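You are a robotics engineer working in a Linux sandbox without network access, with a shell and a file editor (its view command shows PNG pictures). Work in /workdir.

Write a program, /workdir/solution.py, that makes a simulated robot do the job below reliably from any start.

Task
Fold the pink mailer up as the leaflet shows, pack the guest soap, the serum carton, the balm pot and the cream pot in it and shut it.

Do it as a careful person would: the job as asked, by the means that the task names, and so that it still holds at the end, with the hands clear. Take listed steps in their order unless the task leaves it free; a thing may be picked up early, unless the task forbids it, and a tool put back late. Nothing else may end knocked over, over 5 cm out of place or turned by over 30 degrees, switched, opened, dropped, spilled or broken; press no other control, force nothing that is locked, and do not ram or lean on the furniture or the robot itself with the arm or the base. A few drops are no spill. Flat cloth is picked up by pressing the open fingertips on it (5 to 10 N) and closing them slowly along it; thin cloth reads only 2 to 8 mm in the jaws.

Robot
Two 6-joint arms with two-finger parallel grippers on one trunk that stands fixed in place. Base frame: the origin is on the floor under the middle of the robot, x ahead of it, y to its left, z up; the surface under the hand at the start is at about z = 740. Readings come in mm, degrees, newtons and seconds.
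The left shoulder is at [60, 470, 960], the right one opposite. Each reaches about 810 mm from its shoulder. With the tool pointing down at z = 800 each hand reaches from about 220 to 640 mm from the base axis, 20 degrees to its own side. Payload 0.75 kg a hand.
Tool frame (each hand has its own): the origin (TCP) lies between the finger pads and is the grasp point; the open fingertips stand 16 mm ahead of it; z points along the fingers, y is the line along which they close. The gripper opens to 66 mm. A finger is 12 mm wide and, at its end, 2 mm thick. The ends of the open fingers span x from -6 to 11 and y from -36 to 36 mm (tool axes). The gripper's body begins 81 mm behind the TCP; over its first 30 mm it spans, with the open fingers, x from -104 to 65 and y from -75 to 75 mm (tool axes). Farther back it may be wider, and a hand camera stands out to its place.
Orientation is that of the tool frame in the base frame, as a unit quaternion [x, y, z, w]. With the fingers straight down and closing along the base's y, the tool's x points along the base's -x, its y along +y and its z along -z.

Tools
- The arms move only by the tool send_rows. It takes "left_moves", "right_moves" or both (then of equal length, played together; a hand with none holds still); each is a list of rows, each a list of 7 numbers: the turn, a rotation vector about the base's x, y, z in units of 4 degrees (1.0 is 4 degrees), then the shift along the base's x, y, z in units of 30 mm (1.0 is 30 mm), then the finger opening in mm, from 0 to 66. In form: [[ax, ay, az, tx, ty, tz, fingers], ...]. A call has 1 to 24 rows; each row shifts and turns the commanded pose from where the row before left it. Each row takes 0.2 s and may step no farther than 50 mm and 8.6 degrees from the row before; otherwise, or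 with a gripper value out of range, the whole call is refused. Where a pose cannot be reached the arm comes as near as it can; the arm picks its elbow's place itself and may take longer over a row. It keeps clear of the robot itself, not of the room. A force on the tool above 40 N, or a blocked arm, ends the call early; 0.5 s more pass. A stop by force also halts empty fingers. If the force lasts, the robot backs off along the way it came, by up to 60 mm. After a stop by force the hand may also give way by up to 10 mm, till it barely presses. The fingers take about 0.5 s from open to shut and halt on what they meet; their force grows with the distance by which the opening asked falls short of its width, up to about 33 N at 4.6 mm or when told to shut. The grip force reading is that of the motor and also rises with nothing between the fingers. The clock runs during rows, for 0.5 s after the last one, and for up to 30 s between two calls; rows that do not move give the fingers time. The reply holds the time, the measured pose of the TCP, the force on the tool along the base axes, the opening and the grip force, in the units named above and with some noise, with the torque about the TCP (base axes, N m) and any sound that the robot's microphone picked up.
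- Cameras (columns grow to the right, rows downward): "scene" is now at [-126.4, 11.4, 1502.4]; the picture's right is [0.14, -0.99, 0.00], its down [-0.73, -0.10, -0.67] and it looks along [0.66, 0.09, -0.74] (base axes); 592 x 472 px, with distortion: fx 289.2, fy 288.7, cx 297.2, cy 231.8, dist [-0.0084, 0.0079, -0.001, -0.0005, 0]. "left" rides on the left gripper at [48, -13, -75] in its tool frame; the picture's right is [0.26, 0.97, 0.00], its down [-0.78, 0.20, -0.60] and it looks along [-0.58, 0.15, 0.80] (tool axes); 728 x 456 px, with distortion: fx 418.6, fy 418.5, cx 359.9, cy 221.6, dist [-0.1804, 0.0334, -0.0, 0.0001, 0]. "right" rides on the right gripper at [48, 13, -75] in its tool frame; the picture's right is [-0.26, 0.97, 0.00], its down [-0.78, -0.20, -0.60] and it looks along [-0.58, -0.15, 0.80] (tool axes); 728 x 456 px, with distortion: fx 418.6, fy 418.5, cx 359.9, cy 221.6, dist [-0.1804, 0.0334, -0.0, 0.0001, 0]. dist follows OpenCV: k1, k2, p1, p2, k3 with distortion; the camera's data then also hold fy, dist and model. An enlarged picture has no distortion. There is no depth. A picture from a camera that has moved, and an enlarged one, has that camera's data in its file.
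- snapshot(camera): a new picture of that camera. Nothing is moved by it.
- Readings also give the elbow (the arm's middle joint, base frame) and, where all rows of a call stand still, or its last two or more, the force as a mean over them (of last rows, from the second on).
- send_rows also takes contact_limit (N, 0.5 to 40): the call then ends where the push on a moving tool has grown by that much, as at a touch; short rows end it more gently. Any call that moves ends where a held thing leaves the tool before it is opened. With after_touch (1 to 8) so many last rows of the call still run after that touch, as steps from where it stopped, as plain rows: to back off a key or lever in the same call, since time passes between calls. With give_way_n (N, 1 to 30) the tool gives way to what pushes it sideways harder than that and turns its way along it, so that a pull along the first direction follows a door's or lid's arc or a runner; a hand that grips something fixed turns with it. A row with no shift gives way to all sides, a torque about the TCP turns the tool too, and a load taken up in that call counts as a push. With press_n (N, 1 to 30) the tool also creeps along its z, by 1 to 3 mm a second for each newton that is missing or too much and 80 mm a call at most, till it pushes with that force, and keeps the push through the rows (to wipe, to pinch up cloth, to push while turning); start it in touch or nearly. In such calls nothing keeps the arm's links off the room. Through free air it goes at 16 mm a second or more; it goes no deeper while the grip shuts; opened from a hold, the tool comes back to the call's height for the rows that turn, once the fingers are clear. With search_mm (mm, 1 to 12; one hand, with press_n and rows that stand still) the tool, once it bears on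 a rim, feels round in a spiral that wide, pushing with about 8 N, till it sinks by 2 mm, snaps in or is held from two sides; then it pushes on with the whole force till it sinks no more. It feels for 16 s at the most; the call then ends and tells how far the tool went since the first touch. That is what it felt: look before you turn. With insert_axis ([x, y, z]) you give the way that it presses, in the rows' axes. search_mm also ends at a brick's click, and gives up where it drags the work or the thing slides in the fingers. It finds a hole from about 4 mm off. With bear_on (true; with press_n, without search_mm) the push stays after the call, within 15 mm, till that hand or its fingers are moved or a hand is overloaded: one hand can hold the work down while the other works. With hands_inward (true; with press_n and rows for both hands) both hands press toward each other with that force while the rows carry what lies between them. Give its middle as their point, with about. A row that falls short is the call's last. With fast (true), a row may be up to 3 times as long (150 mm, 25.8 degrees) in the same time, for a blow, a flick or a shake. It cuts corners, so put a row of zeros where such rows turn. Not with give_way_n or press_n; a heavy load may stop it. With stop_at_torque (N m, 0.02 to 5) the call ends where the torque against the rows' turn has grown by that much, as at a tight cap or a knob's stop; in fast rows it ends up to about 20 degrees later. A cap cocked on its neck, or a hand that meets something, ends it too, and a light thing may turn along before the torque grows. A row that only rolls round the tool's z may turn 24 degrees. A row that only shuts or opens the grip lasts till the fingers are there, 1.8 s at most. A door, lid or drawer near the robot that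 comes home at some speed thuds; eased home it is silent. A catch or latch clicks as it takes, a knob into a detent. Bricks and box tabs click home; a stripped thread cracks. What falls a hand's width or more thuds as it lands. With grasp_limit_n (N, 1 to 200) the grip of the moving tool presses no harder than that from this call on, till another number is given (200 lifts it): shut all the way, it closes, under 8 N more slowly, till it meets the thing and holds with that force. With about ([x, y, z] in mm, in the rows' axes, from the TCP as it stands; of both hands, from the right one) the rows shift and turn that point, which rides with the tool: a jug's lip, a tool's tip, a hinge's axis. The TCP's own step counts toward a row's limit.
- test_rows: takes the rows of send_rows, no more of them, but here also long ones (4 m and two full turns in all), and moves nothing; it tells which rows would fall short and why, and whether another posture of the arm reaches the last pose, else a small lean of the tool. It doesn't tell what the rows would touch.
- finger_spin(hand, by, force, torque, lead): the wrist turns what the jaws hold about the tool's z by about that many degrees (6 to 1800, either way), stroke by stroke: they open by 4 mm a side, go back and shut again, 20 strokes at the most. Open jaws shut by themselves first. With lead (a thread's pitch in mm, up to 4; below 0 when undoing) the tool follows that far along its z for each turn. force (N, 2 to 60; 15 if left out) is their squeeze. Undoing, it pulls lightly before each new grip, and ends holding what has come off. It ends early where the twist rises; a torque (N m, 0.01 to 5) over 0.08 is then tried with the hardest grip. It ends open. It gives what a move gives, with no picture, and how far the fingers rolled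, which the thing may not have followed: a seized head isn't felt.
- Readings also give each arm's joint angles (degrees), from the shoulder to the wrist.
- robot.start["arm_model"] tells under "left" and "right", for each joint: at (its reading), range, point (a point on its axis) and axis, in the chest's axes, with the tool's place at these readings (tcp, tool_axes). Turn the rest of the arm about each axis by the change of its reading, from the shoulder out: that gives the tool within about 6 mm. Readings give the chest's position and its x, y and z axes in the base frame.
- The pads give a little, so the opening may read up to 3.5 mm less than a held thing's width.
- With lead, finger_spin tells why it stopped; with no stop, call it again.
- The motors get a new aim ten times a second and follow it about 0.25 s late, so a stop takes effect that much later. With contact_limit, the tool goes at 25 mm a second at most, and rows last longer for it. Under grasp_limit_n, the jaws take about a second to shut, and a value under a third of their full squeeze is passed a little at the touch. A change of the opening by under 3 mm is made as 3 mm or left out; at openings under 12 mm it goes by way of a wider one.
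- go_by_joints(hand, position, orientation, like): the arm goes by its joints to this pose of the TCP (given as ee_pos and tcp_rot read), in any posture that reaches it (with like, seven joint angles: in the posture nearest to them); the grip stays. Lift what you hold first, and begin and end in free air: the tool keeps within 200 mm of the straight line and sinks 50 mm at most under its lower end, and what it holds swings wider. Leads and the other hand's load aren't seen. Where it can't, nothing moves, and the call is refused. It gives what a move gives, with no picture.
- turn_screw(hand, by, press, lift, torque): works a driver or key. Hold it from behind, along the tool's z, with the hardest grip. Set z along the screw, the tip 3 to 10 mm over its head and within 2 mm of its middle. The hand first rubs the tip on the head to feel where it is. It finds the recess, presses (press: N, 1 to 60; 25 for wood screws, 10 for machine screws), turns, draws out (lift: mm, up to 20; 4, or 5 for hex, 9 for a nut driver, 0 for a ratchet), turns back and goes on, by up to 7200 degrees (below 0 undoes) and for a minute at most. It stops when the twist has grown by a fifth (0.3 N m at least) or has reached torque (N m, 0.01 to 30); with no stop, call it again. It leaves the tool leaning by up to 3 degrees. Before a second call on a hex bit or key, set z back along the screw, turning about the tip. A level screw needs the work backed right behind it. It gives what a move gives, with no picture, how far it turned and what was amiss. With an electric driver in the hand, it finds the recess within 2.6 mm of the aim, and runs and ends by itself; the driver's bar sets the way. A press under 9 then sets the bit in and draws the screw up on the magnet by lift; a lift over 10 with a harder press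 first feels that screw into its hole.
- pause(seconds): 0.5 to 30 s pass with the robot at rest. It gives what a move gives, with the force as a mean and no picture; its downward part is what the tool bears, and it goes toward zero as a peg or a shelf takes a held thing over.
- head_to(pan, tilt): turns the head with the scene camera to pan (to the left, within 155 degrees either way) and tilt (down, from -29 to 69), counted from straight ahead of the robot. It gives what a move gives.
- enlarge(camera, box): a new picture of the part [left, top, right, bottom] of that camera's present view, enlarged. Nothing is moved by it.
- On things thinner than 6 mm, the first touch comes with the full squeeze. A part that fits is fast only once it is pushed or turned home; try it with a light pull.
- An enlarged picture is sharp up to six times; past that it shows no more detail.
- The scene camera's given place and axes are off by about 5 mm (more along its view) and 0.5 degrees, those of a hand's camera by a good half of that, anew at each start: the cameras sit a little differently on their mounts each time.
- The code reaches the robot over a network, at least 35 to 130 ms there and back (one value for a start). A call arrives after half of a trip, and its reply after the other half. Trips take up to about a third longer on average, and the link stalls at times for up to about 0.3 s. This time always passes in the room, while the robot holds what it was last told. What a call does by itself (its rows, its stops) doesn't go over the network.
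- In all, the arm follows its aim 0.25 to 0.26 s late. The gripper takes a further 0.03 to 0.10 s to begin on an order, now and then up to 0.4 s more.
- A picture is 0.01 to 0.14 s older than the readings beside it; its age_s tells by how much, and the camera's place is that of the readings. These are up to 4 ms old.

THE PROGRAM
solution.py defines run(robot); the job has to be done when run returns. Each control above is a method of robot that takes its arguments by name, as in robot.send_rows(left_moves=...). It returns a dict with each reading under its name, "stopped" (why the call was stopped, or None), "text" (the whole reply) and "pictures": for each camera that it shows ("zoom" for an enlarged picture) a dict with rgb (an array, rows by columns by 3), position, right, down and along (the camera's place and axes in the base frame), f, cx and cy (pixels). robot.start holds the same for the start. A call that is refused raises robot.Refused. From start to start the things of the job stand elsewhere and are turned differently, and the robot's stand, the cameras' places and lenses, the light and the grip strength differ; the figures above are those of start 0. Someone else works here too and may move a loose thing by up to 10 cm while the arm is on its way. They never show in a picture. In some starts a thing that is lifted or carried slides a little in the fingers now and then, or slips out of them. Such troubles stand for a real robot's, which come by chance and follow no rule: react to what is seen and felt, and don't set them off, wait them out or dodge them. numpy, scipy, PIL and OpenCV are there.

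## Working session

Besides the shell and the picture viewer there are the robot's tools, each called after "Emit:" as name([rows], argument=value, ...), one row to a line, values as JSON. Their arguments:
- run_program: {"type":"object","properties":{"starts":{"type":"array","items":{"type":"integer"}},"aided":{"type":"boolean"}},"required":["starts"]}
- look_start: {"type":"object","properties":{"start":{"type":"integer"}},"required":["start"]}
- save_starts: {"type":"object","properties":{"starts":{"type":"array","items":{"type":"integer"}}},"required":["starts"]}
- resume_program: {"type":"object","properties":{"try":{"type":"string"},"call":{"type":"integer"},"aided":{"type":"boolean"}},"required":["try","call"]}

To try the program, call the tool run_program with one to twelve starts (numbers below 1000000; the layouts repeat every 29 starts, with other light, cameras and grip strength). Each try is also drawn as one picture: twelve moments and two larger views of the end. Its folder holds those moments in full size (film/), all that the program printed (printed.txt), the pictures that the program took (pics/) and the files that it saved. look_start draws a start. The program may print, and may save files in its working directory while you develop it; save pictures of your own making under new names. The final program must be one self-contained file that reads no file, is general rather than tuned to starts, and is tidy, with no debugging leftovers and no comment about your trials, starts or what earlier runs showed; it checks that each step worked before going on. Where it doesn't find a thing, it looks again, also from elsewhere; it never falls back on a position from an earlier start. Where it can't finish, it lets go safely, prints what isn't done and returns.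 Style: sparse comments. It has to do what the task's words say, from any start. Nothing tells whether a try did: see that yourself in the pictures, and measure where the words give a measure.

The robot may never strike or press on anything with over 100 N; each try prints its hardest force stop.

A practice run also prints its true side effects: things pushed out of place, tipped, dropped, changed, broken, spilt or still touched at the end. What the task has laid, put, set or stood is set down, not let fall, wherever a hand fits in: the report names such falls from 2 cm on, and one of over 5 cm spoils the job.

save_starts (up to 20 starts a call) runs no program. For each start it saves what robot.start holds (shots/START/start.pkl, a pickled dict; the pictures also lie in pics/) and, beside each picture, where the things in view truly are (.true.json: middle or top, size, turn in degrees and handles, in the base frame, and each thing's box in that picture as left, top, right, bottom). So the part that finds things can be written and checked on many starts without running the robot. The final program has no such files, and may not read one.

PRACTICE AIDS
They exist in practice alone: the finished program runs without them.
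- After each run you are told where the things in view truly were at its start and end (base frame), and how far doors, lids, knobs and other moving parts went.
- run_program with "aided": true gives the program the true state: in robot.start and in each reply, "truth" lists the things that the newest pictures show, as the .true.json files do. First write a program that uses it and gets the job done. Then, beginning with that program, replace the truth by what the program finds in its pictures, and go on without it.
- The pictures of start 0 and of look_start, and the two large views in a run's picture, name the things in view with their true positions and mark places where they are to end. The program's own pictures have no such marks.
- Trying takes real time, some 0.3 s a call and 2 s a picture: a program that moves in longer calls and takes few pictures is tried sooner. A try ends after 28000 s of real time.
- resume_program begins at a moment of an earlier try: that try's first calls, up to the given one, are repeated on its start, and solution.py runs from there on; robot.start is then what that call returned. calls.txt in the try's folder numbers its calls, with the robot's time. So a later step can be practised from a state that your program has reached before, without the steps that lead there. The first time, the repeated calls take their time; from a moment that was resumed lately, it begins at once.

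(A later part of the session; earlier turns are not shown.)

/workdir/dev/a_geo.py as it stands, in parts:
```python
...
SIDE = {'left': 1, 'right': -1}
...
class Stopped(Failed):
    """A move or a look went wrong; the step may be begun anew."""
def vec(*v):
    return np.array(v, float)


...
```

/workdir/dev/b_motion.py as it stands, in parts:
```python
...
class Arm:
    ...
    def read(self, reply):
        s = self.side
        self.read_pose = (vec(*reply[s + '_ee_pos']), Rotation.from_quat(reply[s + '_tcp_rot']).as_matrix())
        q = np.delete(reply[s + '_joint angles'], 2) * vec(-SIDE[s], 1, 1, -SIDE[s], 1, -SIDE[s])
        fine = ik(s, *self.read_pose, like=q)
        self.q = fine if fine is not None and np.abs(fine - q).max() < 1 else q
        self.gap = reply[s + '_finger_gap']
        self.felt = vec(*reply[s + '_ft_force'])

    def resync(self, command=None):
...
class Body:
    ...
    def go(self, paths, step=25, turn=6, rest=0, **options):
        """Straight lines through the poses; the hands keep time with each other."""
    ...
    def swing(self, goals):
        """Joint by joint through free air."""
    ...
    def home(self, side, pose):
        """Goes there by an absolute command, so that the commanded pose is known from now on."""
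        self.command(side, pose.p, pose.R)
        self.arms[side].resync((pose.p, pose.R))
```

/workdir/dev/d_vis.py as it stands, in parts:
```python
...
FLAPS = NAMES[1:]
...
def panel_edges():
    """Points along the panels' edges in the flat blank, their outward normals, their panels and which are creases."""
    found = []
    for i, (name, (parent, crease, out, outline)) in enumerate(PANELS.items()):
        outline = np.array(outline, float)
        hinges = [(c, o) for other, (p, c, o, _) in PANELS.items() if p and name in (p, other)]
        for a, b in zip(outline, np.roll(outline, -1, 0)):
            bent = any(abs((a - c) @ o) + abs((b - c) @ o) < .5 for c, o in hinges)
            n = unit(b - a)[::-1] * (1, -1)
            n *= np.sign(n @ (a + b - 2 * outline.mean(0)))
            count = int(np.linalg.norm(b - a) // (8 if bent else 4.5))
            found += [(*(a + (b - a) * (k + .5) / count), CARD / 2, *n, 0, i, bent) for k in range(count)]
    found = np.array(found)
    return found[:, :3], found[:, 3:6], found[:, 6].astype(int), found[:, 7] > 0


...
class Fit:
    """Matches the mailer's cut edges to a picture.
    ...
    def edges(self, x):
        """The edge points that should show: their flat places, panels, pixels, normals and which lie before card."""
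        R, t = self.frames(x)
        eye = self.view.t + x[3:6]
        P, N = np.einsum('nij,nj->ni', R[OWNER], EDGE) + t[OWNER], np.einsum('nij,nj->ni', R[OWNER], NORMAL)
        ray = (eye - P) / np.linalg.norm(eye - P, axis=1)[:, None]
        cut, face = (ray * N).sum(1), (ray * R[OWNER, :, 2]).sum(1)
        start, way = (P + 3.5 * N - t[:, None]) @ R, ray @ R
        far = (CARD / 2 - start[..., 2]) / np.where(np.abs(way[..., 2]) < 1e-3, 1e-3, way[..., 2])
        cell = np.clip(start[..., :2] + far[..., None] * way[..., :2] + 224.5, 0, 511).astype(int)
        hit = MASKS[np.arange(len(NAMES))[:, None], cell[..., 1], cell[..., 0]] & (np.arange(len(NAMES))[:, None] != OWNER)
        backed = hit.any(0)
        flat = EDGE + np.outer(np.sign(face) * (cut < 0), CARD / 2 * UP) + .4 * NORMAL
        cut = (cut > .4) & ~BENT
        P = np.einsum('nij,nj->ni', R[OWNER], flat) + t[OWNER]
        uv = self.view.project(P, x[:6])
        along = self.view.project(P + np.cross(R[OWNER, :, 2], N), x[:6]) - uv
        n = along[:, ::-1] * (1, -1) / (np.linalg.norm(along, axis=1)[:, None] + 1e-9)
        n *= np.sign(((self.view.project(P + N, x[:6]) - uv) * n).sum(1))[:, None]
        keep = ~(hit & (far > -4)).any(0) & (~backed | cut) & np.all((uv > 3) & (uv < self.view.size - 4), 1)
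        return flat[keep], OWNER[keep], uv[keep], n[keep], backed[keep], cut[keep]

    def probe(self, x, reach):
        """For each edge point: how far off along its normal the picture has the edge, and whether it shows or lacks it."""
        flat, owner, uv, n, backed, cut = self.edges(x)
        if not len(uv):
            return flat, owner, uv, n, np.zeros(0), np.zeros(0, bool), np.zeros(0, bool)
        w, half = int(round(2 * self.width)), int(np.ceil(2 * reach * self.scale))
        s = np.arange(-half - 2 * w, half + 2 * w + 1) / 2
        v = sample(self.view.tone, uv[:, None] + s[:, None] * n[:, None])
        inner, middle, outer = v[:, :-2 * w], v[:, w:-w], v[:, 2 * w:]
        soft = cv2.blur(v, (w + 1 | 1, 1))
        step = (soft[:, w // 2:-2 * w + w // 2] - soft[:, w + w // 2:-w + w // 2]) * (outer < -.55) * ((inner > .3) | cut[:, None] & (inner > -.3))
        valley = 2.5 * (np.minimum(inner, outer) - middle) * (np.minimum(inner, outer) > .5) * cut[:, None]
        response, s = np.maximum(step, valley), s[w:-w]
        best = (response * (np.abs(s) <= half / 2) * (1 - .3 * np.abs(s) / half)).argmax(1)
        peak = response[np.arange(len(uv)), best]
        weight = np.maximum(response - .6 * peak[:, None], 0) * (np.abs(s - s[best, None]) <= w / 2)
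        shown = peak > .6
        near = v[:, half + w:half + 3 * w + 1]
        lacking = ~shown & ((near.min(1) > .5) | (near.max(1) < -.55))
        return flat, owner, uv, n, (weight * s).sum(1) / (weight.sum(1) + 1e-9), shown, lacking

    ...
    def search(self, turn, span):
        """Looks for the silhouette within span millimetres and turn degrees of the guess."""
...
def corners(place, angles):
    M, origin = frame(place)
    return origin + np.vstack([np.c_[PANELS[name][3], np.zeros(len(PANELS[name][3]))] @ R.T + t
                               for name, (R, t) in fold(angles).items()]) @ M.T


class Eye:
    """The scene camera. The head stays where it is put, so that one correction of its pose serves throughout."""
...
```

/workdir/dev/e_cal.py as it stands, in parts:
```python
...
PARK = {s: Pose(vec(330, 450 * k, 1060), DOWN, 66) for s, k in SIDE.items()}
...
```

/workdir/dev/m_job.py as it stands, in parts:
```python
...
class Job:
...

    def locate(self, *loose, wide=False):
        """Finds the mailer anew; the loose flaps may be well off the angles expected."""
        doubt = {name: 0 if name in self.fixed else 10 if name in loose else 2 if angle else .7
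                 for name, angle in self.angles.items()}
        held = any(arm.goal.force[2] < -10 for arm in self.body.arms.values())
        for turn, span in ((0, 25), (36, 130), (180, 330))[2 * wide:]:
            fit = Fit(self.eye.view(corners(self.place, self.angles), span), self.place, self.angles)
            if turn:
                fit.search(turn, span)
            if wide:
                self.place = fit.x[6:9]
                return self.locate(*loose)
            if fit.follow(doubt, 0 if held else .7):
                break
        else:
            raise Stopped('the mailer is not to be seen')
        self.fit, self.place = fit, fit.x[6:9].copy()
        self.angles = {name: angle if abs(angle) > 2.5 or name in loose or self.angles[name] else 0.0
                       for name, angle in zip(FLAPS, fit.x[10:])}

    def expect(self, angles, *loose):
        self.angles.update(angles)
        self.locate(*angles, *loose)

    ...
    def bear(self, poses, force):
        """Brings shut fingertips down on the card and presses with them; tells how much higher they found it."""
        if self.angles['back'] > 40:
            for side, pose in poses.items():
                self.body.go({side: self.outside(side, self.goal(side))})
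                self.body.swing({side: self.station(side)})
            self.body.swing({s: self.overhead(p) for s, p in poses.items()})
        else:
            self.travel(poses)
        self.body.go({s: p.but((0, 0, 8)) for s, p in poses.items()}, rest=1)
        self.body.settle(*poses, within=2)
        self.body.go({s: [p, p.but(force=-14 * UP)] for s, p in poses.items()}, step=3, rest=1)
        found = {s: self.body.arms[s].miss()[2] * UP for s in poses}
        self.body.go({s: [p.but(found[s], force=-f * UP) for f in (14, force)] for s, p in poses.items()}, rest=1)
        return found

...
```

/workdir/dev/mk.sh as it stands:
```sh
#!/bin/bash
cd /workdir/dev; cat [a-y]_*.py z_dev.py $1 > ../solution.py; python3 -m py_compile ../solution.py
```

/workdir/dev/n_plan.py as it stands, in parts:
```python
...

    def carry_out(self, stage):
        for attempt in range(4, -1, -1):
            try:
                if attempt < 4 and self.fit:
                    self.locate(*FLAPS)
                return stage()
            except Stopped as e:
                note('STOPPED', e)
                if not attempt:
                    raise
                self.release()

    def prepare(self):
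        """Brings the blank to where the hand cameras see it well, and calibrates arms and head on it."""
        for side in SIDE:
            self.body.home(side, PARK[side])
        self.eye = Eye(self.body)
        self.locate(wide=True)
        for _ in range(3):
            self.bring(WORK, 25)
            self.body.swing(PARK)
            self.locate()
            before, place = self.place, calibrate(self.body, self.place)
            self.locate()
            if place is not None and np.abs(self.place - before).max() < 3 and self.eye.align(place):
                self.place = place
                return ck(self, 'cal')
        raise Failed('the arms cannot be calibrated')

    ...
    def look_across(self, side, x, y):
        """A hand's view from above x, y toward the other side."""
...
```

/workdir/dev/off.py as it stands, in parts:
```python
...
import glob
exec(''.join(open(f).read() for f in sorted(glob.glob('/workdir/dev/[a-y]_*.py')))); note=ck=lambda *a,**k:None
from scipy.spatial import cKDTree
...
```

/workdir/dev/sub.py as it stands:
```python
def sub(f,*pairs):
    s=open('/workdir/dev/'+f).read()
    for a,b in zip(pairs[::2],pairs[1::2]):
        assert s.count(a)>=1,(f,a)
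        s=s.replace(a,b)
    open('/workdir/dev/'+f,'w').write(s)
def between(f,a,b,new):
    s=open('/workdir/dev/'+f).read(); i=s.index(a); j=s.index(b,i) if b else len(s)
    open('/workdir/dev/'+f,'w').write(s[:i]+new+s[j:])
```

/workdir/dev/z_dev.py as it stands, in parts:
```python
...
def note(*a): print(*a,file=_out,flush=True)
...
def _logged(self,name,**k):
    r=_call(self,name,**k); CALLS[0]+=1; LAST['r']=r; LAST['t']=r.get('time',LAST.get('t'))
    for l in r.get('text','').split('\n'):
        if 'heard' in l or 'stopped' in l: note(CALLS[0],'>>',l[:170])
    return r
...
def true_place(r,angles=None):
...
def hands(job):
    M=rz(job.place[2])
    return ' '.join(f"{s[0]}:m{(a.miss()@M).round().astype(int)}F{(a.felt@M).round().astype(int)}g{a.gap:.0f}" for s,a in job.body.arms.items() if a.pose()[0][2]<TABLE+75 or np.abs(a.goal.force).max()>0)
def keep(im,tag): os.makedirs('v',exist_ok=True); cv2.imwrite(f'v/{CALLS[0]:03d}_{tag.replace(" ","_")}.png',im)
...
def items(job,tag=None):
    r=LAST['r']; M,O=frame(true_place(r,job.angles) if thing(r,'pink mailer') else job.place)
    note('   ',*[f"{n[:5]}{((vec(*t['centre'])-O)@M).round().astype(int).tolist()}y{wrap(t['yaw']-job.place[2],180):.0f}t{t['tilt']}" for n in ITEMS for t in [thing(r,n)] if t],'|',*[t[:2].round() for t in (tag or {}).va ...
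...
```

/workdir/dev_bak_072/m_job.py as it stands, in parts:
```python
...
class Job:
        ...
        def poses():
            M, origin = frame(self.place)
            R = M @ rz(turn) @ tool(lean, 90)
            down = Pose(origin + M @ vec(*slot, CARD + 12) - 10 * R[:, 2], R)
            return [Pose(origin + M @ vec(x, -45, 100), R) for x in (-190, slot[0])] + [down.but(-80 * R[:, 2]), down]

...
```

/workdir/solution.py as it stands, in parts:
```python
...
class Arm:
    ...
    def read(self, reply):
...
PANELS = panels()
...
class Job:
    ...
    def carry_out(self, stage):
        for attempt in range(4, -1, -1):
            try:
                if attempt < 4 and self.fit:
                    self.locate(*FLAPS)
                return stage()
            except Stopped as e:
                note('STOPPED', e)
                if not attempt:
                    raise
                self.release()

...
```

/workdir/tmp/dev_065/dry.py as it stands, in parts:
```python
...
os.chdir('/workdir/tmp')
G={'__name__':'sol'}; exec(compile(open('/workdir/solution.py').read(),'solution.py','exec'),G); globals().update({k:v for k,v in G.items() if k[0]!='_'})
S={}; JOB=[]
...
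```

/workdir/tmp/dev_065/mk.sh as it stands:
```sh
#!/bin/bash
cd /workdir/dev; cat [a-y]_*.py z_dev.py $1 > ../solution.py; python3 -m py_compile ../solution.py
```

```bash
cd /workdir/dev; sed -n '/== wings/,/== packed/p' ../runs/106_start2023/out.txt | sed -E 's/ fr=90.*//' | cut -c1-170; grep -nE 'note\(|ck\(|\.watch\(|noted|surveyed|items\(self|hands\(|slip\(|keep\(|overlay|LAST' [a-y]_*.py | grep -vE "^\S+:[0-9]+: +self\.watch\('[a-z0-9]+'\)$" | cut -c1-170; python3 -c "import pyflakes" ; python3 --version
```

```text
== wings call 364 t 714.9
366 unpacked [356 -18 -97] e[-2.9 -0.8  0.7] 220-3 lid=-1 Lwing=95/94 Rtop=90/94 Rwing=95/95 
    guest[-366, -74, 18]y2t0 serum[-277, 23, 19]y-7t0 balm [-273, -73, 17]y8t0 cream[-367, 22, 19]y-14t0 |
367 survey guest[337, 354, 85, 748]e[ 1.3 -0.9  0.4]r22 serum[420, 253, 76, 748]e[ 0.2 -1.1 -0.4]r23 balm [325, 262, 12, 748]e[ 0.6 -0.9 -0. ]r30 cream[432, 342, 0, 748]e
370 hover guest soap [-0.5  0.4 -0.6] e[ 0.8 -0.5 -0.2]
   gap 37.4 [ 0.1  0.4 -0.8]
378 put [356 -18 -97] e[-0.9 -0.9 -0.3] 218-3 Ltop=90/94 Linner=90/85 
   put down l:m[-1 -1  1]F[-4 -4  4]g38
387 hover serum carton [-0.3  0.4  0. ] e[-0.2 -0.7 -0.4]
   gap 21.3 [-0.9  1.4 -2.4]
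395 put [357 -18 -97] e[-0.6 -0.7 -0.1] 209-3 Ltop=90/94 Linner=90/85 
   put down l:m[ 0 -1 -1]F[0 0 2]g21
407 hover balm pot [ 0.4  0.3 36. ] e[ 1.  -0.6 -0. ]
   gap 38.7 [-0.1 -0.8 -1. ]
416 put [357 -18 -97] e[-0.5 -0.6 -0.1] 205-4 Ltop=90/94 Linner=90/85 
   put down l:m[ 0 -1  0]F[-4 -3  2]g39
425 hover cream pot [-0.1  0.7 12. ] e[ 0.1 -0.4 -0. ]
   gap 35.9 [-0.1  0.8 -0.8]
434 >> stopped in row 10 (left hand): the held thing left the tool; the commanded pose is now the measured one
STOPPED stopped in row 10 (left hand): the held thing left the tool; the commanded pose is now the measured one
444 carry_out [357 -19 -97] e[-1.1 -0.9 -0.1] 203-2
446 unpacked [357 -19 -97] e[-0.9 -0.8 -0.5] 203-2 lid=-2 Lwing=95 Rtop=90/94 Rwing=95/95 
    guest[46, -8, 13]y87t0 serum[-54, -6, 14]y-85t0 balm [-9, 24, 12]y6t0 cream[-381, -38, 19]y-63t0 |
447 survey cream[366, 363, 12, 748]e[ 0.9 -1.9 -0. ]r24
451 hover cream pot [-0.3  1.  24. ] e[ 0.7 -1.   0. ]
   gap 36.1 [ 0.7 -1.5  0.1]
461 >> stopped in row 13 (left hand): the held thing left the tool; the commanded pose is now the measured one
STOPPED stopped in row 13 (left hand): the held thing left the tool; the commanded pose is now the measured one
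471 carry_out [357 -19 -97] e[-1.3 -0.8  0.1] 207-2
473 unpacked [357 -19 -97] e[-0.7 -0.9 -0.6] 206-2 lid=-3 Lwing=95 Rtop=90/94 Rwing=95/95 
    guest[46, -9, 13]y87t0 serum[-54, -6, 14]y-85t0 balm [-9, 24, 12]y6t0 cream[-309, -54, 19]y-90t0 |
474 survey cream[341, 294, 36, 748]e[ 0.4 -0.7  0. ]r24
477 hover cream pot [ -0.5   0.6 -36. ] e[-0.1 -0.1  0. ]
   gap 36.3 [-2.6 -0.2 -0.6]
488 put [357 -19 -97] e[-0.4 -0.8 -0.3] 207-2 Ltop=90/94 Linner=90/85 
   put down l:m[-1 -1 -1]F[-2 -1  4]g36
496 unpacked [357 -19 -97] e[-1.6 -0.9  0.1] 202-2 lid=-3 Lwing=95/94 Rtop=90/94 Rwing=95/95 
    guest[47, -9, 13]y87t0 serum[-53, -8, 14]y-85t0 balm [-9, 23, 12]y6t0 cream[-5, -23, 14]y46t0 |
== packed call 496 t 942.8
a_geo.py:76:    return np.stack([np.cross(y, z), y, z], 1)
a_geo.py:121:def slack(q):
b_motion.py:59:        if q is None or slack((q - self.offset) * (1, 1, 1, 1, 1, .95)) < 0:
d_vis.py:75:        self.R = Rotation.from_matrix(np.stack([picture[k] for k in ('right', 'down', 'along')], 1)).as_matrix()
d_vis.py:86:            xy = np.stack([x * s + 2 * p1 * x * y + p2 * (r + 2 * x * x),
d_vis.py:194:            J = np.stack([moved(self.x + .1 * np.eye(len(self.x))[i]) / .1 for i in free], 1)
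d_vis.py:218:        grid = cell * np.stack(np.meshgrid(*[np.arange(-half, half + 1.)] * 2), -1) + self.x[6:8]
d_vis.py:219:        ground = sample(self.view.tone, self.view.project(np.dstack([grid, np.full(grid.shape[:2], TABLE)])))
d_vis.py:257:    return origin + np.vstack([np.c_[PANELS[name][3], np.zeros(len(PANELS[name][3]))] @ R.T + t
e_cal.py:51:        if q is None or slack(q) < 12 or q[4] < 25 or abs(q[3]) > 70 or abs(q[5]) > 130 or B[:, 2].min() < 860:
e_cal.py:79:    note('cal', misfit, *[np.concatenate(e) for e in errors.values()])
f_items.py:18:        rim = np.vstack(np.linspace(rim, np.roll(rim, 1, 0), parts, endpoint=False))
f_items.py:49:        uv = view.project(np.vstack([np.c_[rim, np.full(len(rim), floor + height - d)] for d in (0, depth)]))
f_items.py:57:        ends = sample(image, np.dstack([np.sort(x, 1), np.broadcast_to(rows, crossing.shape)[crossing].reshape(-1, 2)]))
f_items.py:68:        moves = np.vstack([np.zeros(3), np.eye(3), -np.eye(3)]) * (1, 1, 2 * oblong(name))
f_items.py:80:    grid = np.stack(np.meshgrid(np.arange(-84., 85), np.arange(-40., 54), ITEMS[name][2] + CARD), -1)
m_job.py:253:    def flick(self, side, at, r, push, lift, angles):
m_job.py:305:    def fold_back(self, top):
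m_job.py:367:    def lay_back(self, angle):
m_job.py:502:    def crease_tuck(self, top=85):
m_job.py:599:        others = np.vstack([footprint(n, p, 4) for n, p in {**places, **stowed}.items() if n != name] + [(0, 0)]) - P[:2]
m_job.py:612:            B = pose.p + np.vstack([HAND_POINTS[2:], FINGERS + np.sign(FINGERS) * (0, pose.gap / 2, 0) + 16.5 * UP]) @ R.T
m_job.py:615:            joints = min(min(slack(q - self.body.arms['left'].offset), q[4] - 8) for q in Q)
m_job.py:632:        self.noted(view, name, place, seen)
m_job.py:653:        note('   gap', arm.gap, arm.miss())
m_job.py:668:        slip(self, name)
n_plan.py:38:                note('STOPPED', e)
n_plan.py:57:                return ck(self, 'cal')
n_plan.py:61:        def flick_back():
n_plan.py:63:            self.flick('right', self.lifter('back', 97, 0, skew=.35), 157.5, 7, 1.8, (1, 3, 6, 10, 14, 19, 24, 29))
n_plan.py:68:            self.flick('left', self.lifter('front', -22, 0), 57.8, 12, 4.8, (2, 4, 8, 12, 17, 23, 30))
n_plan.py:77:        def fold_back():
n_plan.py:79:            self.fold_back(157)
n_plan.py:89:            ck(self, wall)
n_plan.py:108:                self.lay_back(82)
n_plan.py:122:        ck(self, 'ears')
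n_plan.py:128:        def flick():
n_plan.py:130:            self.flick(side, self.lifter(inner, 0, 90), 56.2, 12, 3, (2, 4, 8, 12, 17, 23, 30, 38, 45, 52))
n_plan.py:138:            ck(self, side + '_raised')
n_plan.py:140:        def lock():
n_plan.py:156:        ck(self, side)
n_plan.py:178:        ck(self, 'wings')
n_plan.py:210:        items(self)
n_plan.py:215:    def pack(self):
n_plan.py:221:            self.surveyed(places)
n_plan.py:233:        ck(self, 'packed')
n_plan.py:243:        note('shut?', found, shown, lacking, fit.x[6:9], true_angles(LAST['r']).get('lid')); keep(overlay(fit), 'shut')
n_plan.py:249:        note('side?', found, shown, lacking, fit.x[6:9]); keep(overlay(fit), 'side')
n_plan.py:258:        note('proud', proud, hands(self))
n_plan.py:286:        ck(self, 'tuck')
n_plan.py:295:                return ck(self, 'shut')
n_plan.py:308:            note('FAILED', trouble)
Python 3.13.15Traceback (most recent call last):
  File "<string>", line 1, in <module>
    import pyflakes
ModuleNotFoundError: No module named 'pyflakes'
```

```bash
cd /workdir/runs; grep -hE 'STOPPED|FAILED' 08[17]_*/out.txt 096*/out.txt 106*/out.txt | sed -E 's/row [0-9]+/row N/' | cut -c1-100 | sort | uniq -c; python3 - <<'E'
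import glob,re,numpy as np
for f in sorted(glob.glob('08[17]_*/out.txt')+glob.glob('096*/out.txt')+glob.glob('106*/out.txt')):
    prev=None
    for l in open(f):
        m=re.match(r'\d+ hover (\w+ \w+) (None|\[[^]]*\])',l)
        if m:
            if m[2]=='None' or np.hypot(*map(float,m[2][1:-1].split()[:2]))>8: print(f,l.strip()[:100])
        m=re.match(r'\d+ (\w+) \[ *(-?\d+) +(-?\d+) +(-?\d+)\]',l)
        if m:
            p=np.array(list(map(float,m.groups()[1:])))
            if prev is not None and m[1] not in('slide','shift') and np.hypot(*(p-prev)[:2])>15: print(f,'jump',p-prev,l.strip()[:60])
            prev=p
E
```

```text
      1 FAILED stopped in row N (left hand): the force on the tool passed its limit at 45 N (the readings ar
      1 FAILED the left arm cannot reach [325. 325. 931.]
      2 STOPPED stopped in row N (left hand): the force on the tool passed its limit at 41 N (the readings a
      2 STOPPED stopped in row N (left hand): the force on the tool passed its limit at 42 N (the readings a
      1 STOPPED stopped in row N (left hand): the force on the tool passed its limit at 45 N (the readings a
     10 STOPPED stopped in row N (left hand): the held thing left the tool; the commanded pose is now the me
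      5 STOPPED the left arm cannot reach [325. 325. 931.]
081_start15/out.txt 384 hover guest soap None
081_start16/out.txt 448 hover cream pot [ 23.4 -34.7 -12. ] e[ 0.1 -1.2  0. ]
081_start17/out.txt jump [ -2. -15.   1.] 234 expect [ 358 -152  -91] e[ 5.1  3.5 -0.4] 294-4 LfrE=90/
081_start9/out.txt 385 hover serum carton None
087_start1071/out.txt 374 hover guest soap [  8.7 -30.7  -0.6] e[ 6.6 -3.5 -0.6]
096_start2002/out.txt 387 hover guest soap [ 22.5 -34.1   1.4] e[ 0.3  1.4 -0.2]
096_start2007/out.txt 416 hover balm pot None
096_start2011/out.txt 422 hover balm pot None
106_start2015/out.txt 450 hover balm pot None
106_start2017/out.txt 376 hover guest soap None
```

```bash
cd /workdir/dev; python3 - <<'E'
from sub import *
sub('m_job.py',"def locate(self, *loose, wide=False):","def locate(self, *loose):",
"((0, 25), (36, 130), (180, 330))[2 * wide:]:","((0, 25), (36, 130), (180, 330)):",
"""            if wide:
                self.place = fit.x[6:9]
                return self.locate(*loose)
""","",
"""    def expect(self, angles, *loose):""",'''    def seek(self, *loose):
        """Finds the mailer wherever it lies; if the head does not, the hands look from their sides."""
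        for side in (None, *SIDE):
            view = self.look_across(side, 340, 220 * SIDE[side] - 80) if side else self.eye.view(corners(self.place, self.angles), 330)
            fit = Fit(view, self.place, self.angles)
            fit.search(180, 330)
            self.place = fit.x[6:9]
            with suppress(Stopped):
                return self.locate(*loose)
        raise Stopped('the mailer is not to be seen')

    def expect(self, angles, *loose):''')
sub('n_plan.py',"self.locate(wide=True)","self.seek()",
"""                if attempt < 4 and self.fit:
                    self.locate(*FLAPS)
""","""                if attempt < 4 and self.fit:
                    self.find_again()
""",
"""    def carry_out(self, stage):""","""    def find_again(self):
        try:
            self.locate(*FLAPS)
        except Stopped:
            self.seek(*FLAPS)

    def carry_out(self, stage):""")
E
cat > e47.py <<'E'
def run(robot):
    job=Job(Body(robot))
    for side in SIDE: job.body.home(side, PARK[side])
    job.eye=Eye(job.body); loc=Job.locate; n=[0]
    def bad(self,*a):
        n[0]+=1; note('place',self.place,true_place(LAST['r']))
        if n[0]<3: self.place=vec(380,-100,-90); raise Stopped('x')
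        return loc(self,*a)
    Job.locate=bad
    job.seek(); job.body.swing(PARK)
E
./mk.sh e47.py
```

```text
(no output)
```

Emit:
run_program(starts=[2013,2018], aided=true)

```text
start 2013: the program ran to its end; ended at 27 s after 16 calls; force stops 0; side effects: none; picture: runs/107_start2013/film.png
truly, at the start (base frame, mm): pink mailer middle [277.0, -18.0, 741.0], turned -76.0 degrees; guest soap middle [265.0, 372.0, 758.0], turned -35.0 degrees; pink mailer inside top [281.0, -17.0, 743.0], turned -76.0 degrees; serum carton middle [394.0, 393.0, 759.0], turned -44.0 degrees; balm pot middle [338.0, 315.0, 757.0], turned -29.0 degrees; cream pot middle [323.0, 448.0, 759.0], turned -51.0 degrees; pink mailer back wall middle [360.0, 3.0, 741.0], turned to -0.0 degrees (shut 90.0, open 0.0); pink mailer left outer wall middle [247.0, 101.0, 741.0], turned to -0.0 degrees (shut 90.0, open 0.0); pink mailer front wall middle [194.0, -39.0, 741.0], turned to 0.0 degrees (shut 90.0, open 0.0); pink mailer left back ear middle [330.0, 114.0, 741.0], turned to 0.0 degrees (shut 90.0, open 0.0); pink mailer left wall top middle [238.0, 132.0, 741.0], turned to 0.0 degrees (shut 90.0, open 0.0); pink mailer right outer wall middle [307.0, -137.0, 741.0], turned to -0.0 degrees (shut 90.0, open 0.0); pink mailer lid middle [441.0, 24.0, 741.0], turned to -0.0 degrees (shut 90.0, open 0.0); pink mailer right back ear middle [387.0, -108.0, 741.0], turned to 0.0 degrees (shut 90.0, open 0.0); pink mailer left inner wall middle [231.0, 163.0, 741.0], turned to 0.0 degrees (shut 90.0, open 0.0); pink mailer left lid wing middle [416.0, 124.0, 741.0], turned to 0.0 degrees (shut 90.0, open 0.0)
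truly, at the end (base frame, mm): pink mailer middle [277.0, -18.0, 741.0], turned -76.0 degrees; guest soap middle [265.0, 372.0, 758.0], turned -35.0 degrees; pink mailer inside top [281.0, -17.0, 743.0], turned -76.0 degrees; serum carton middle [394.0, 393.0, 759.0], turned -44.0 degrees; balm pot middle [338.0, 315.0, 757.0], turned -29.0 degrees; cream pot middle [323.0, 448.0, 759.0], turned -51.0 degrees; orange cloth middle [294.0, -473.0, 765.0], its own corners [[380.0, -448.0, 745.0], [362.0, -518.0, 745.0], [328.0, -515.0, 750.0], [233.0, -390.0, 745.0]], 26% lying open; cloth tray middle [310.0, -475.0, 752.0], turned -90.0 degrees; sample board middle [330.0, 381.0, 744.0], turned -39.0 degrees; mailer leaflet middle [583.0, 370.0, 873.0], turned -91.0 degrees; pink mailer right inner wall middle [323.0, -199.0, 741.0], turned to 0.0 degrees (shut 90.0, open 0.0); pink mailer right wall top middle [315.0, -168.0, 741.0], turned to 0.0 degrees (shut 90.0, open 0.0); pink mailer left inner wall middle [231.0, 163.0, 741.0], turned to 0.0 degrees (shut 90.0, open 0.0)
truly, parts that move: pink mailer back wall turns from 90 (shut) to 0 (open) degrees: -0 at the start, -0 to -0 on the way, -0 at the end; pink mailer left outer wall turns from 90 (shut) to 0 (open) degrees: -0 at the start, -0 to -0 on the way, -0 at the end; pink mailer front wall turns from 90 (shut) to 0 (open) degrees: 0 at the start, 0 to 0 on the way, 0 at the end; pink mailer left back ear turns from 90 (shut) to 0 (open) degrees: 0 at the start, 0 to 0 on the way, 0 at the end; pink mailer left wall top turns from 90 (shut) to 0 (open) degrees: 0 at the start, 0 to 0 on the way, 0 at the end; pink mailer right outer wall turns from 90 (shut) to 0 (open) degrees: -0 at the start, -0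 to -0 on the way, -0 at the end; pink mailer lid turns from 90 (shut) to 0 (open) degrees: -0 at the start, -0 to -0 on the way, -0 at the end; pink mailer right back ear turns from 90 (shut) to 0 (open) degrees: 0 at the start, 0 to 0 on the way, 0 at the end

start 2018: the program ran to its end; ended at 28 s after 16 calls; force stops 0; side effects: none; picture: runs/107_start2018/film.png
truly, at the start (base frame, mm): pink mailer middle [421.0, -128.0, 741.0], turned -121.0 degrees; guest soap middle [521.0, 331.0, 758.0], turned 134.0 degrees; pink mailer inside top [424.0, -130.0, 743.0], turned -121.0 degrees; serum carton middle [390.0, 335.0, 759.0], turned 125.0 degrees; balm pot middle [460.0, 401.0, 757.0], turned 140.0 degrees; cream pot middle [449.0, 267.0, 759.0], turned 118.0 degrees; sample board middle [455.0, 335.0, 744.0], turned 130.0 degrees; pink mailer front wall middle [348.0, -84.0, 741.0], turned to 0.0 degrees (shut 90.0, open 0.0); pink mailer left front ear middle [409.0, 14.0, 741.0], turned to -0.0 degrees (shut 90.0, open 0.0); pink mailer right front ear middle [290.0, -183.0, 741.0], turned to -0.0 degrees (shut 90.0, open 0.0); pink mailer left outer wall middle [485.0, -23.0, 741.0], turned to -0.0 degrees (shut 90.0, open 0.0); pink mailer left wall top middle [501.0, 4.0, 741.0], turned to 0.0 degrees (shut 90.0, open 0.0); pink mailer right outer wall middle [357.0, -233.0, 741.0], turned to -0.0 degrees (shut 90.0, open 0.0); pink mailer left inner wall middle [518.0, 31.0, 741.0], turned to 0.0 degrees (shut 90.0, open 0.0); pink mailer right wall top middle [341.0, -261.0, 741.0], turned to 0.0 degrees (shut 90.0, open 0.0); pink mailer back wall middle [494.0, -173.0, 741.0], turned to -0.0 degrees (shut 90.0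, open 0.0)
truly, at the end (base frame, mm): pink mailer middle [421.0, -128.0, 741.0], turned -121.0 degrees; guest soap middle [521.0, 331.0, 758.0], turned 134.0 degrees; pink mailer inside top [424.0, -130.0, 743.0], turned -121.0 degrees; serum carton middle [390.0, 335.0, 759.0], turned 125.0 degrees; balm pot middle [460.0, 401.0, 757.0], turned 140.0 degrees; cream pot middle [449.0, 267.0, 759.0], turned 118.0 degrees; orange cloth middle [394.0, -574.0, 765.0], its own corners [[480.0, -548.0, 745.0], [462.0, -618.0, 745.0], [428.0, -615.0, 750.0], [333.0, -490.0, 745.0]], 26% lying open; cloth tray middle [410.0, -575.0, 752.0], turned -90.0 degrees; pink mailer right inner wall middle [324.0, -288.0, 741.0], turned to 0.0 degrees (shut 90.0, open 0.0); sample board middle [455.0, 335.0, 744.0], turned 130.0 degrees; pink mailer right wall top middle [341.0, -261.0, 741.0], turned to 0.0 degrees (shut 90.0, open 0.0); pink mailer right back ear middle [433.0, -270.0, 741.0], turned to 0.0 degrees (shut 90.0, open 0.0); pink mailer right outer wall middle [357.0, -233.0, 741.0], turned to -0.0 degrees (shut 90.0, open 0.0); pink mailer right lid wing middle [513.0, -305.0, 741.0], turned to 0.0 degrees (shut 90.0, open 0.0); pink mailer right front ear middle [290.0, -183.0, 741.0], turned to -0.0 degrees (shut 90.0, open 0.0)
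truly, parts that move: pink mailer front wall turns from 90 (shut) to 0 (open) degrees: 0 at the start, 0 to 0 on the way, 0 at the end; pink mailer left front ear turns from 90 (shut) to 0 (open) degrees: -0 at the start, -0 to -0 on the way, -0 at the end; pink mailer right front ear turns from 90 (shut) to 0 (open) degrees: -0 at the start, -0 to -0 on the way, -0 at the end; pink mailer left outer wall turns from 90 (shut) to 0 (open) degrees: -0 at the start, -0 to -0 on the way, -0 at the end; pink mailer left wall top turns from 90 (shut) to 0 (open) degrees: 0 at the start, 0 to 0 on the way, 0 at the end; pink mailer right outer wall turns from 90 (shut) to 0 (open) degrees: -0 at the start, -0 to -0 on the way, -0 at the end; pink mailer left inner wall turns from 90 (shut) to 0 (open) degrees: 0 at the start, 0 to 0 on the way, 0 at the end; pink mailer right wall top turns from 90 (shut) to 0 (open) degrees: 0 at the start, 0 to 0 on the way, 0 at the end
```

```bash
cd /workdir/runs; ls | tail -2; cat 107*/out.txt | cut -c1-160
```

```text
107_start2013
107_start2018
place [280. -12. -75.] [277.  -18.  -75.7]
place [256.  -8. -78.] [277.  -18.  -75.7]
place [288.  24. -81.] [277.  -18.1 -75.7]
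15 bad [278  -9 -76] e[ 1.1  8.7 -0.3] 222-1 
place [ 424. -128. -120.] [ 420.8 -128.3 -121.2]
place [ 412. -124. -123.] [ 420.8 -128.3 -121.2]
place [ 424. -184. -114.] [ 420.8 -128.3 -121.2]
15 bad [ 421 -127 -121] e[0.4 1.5 0.2] 307-3 
```

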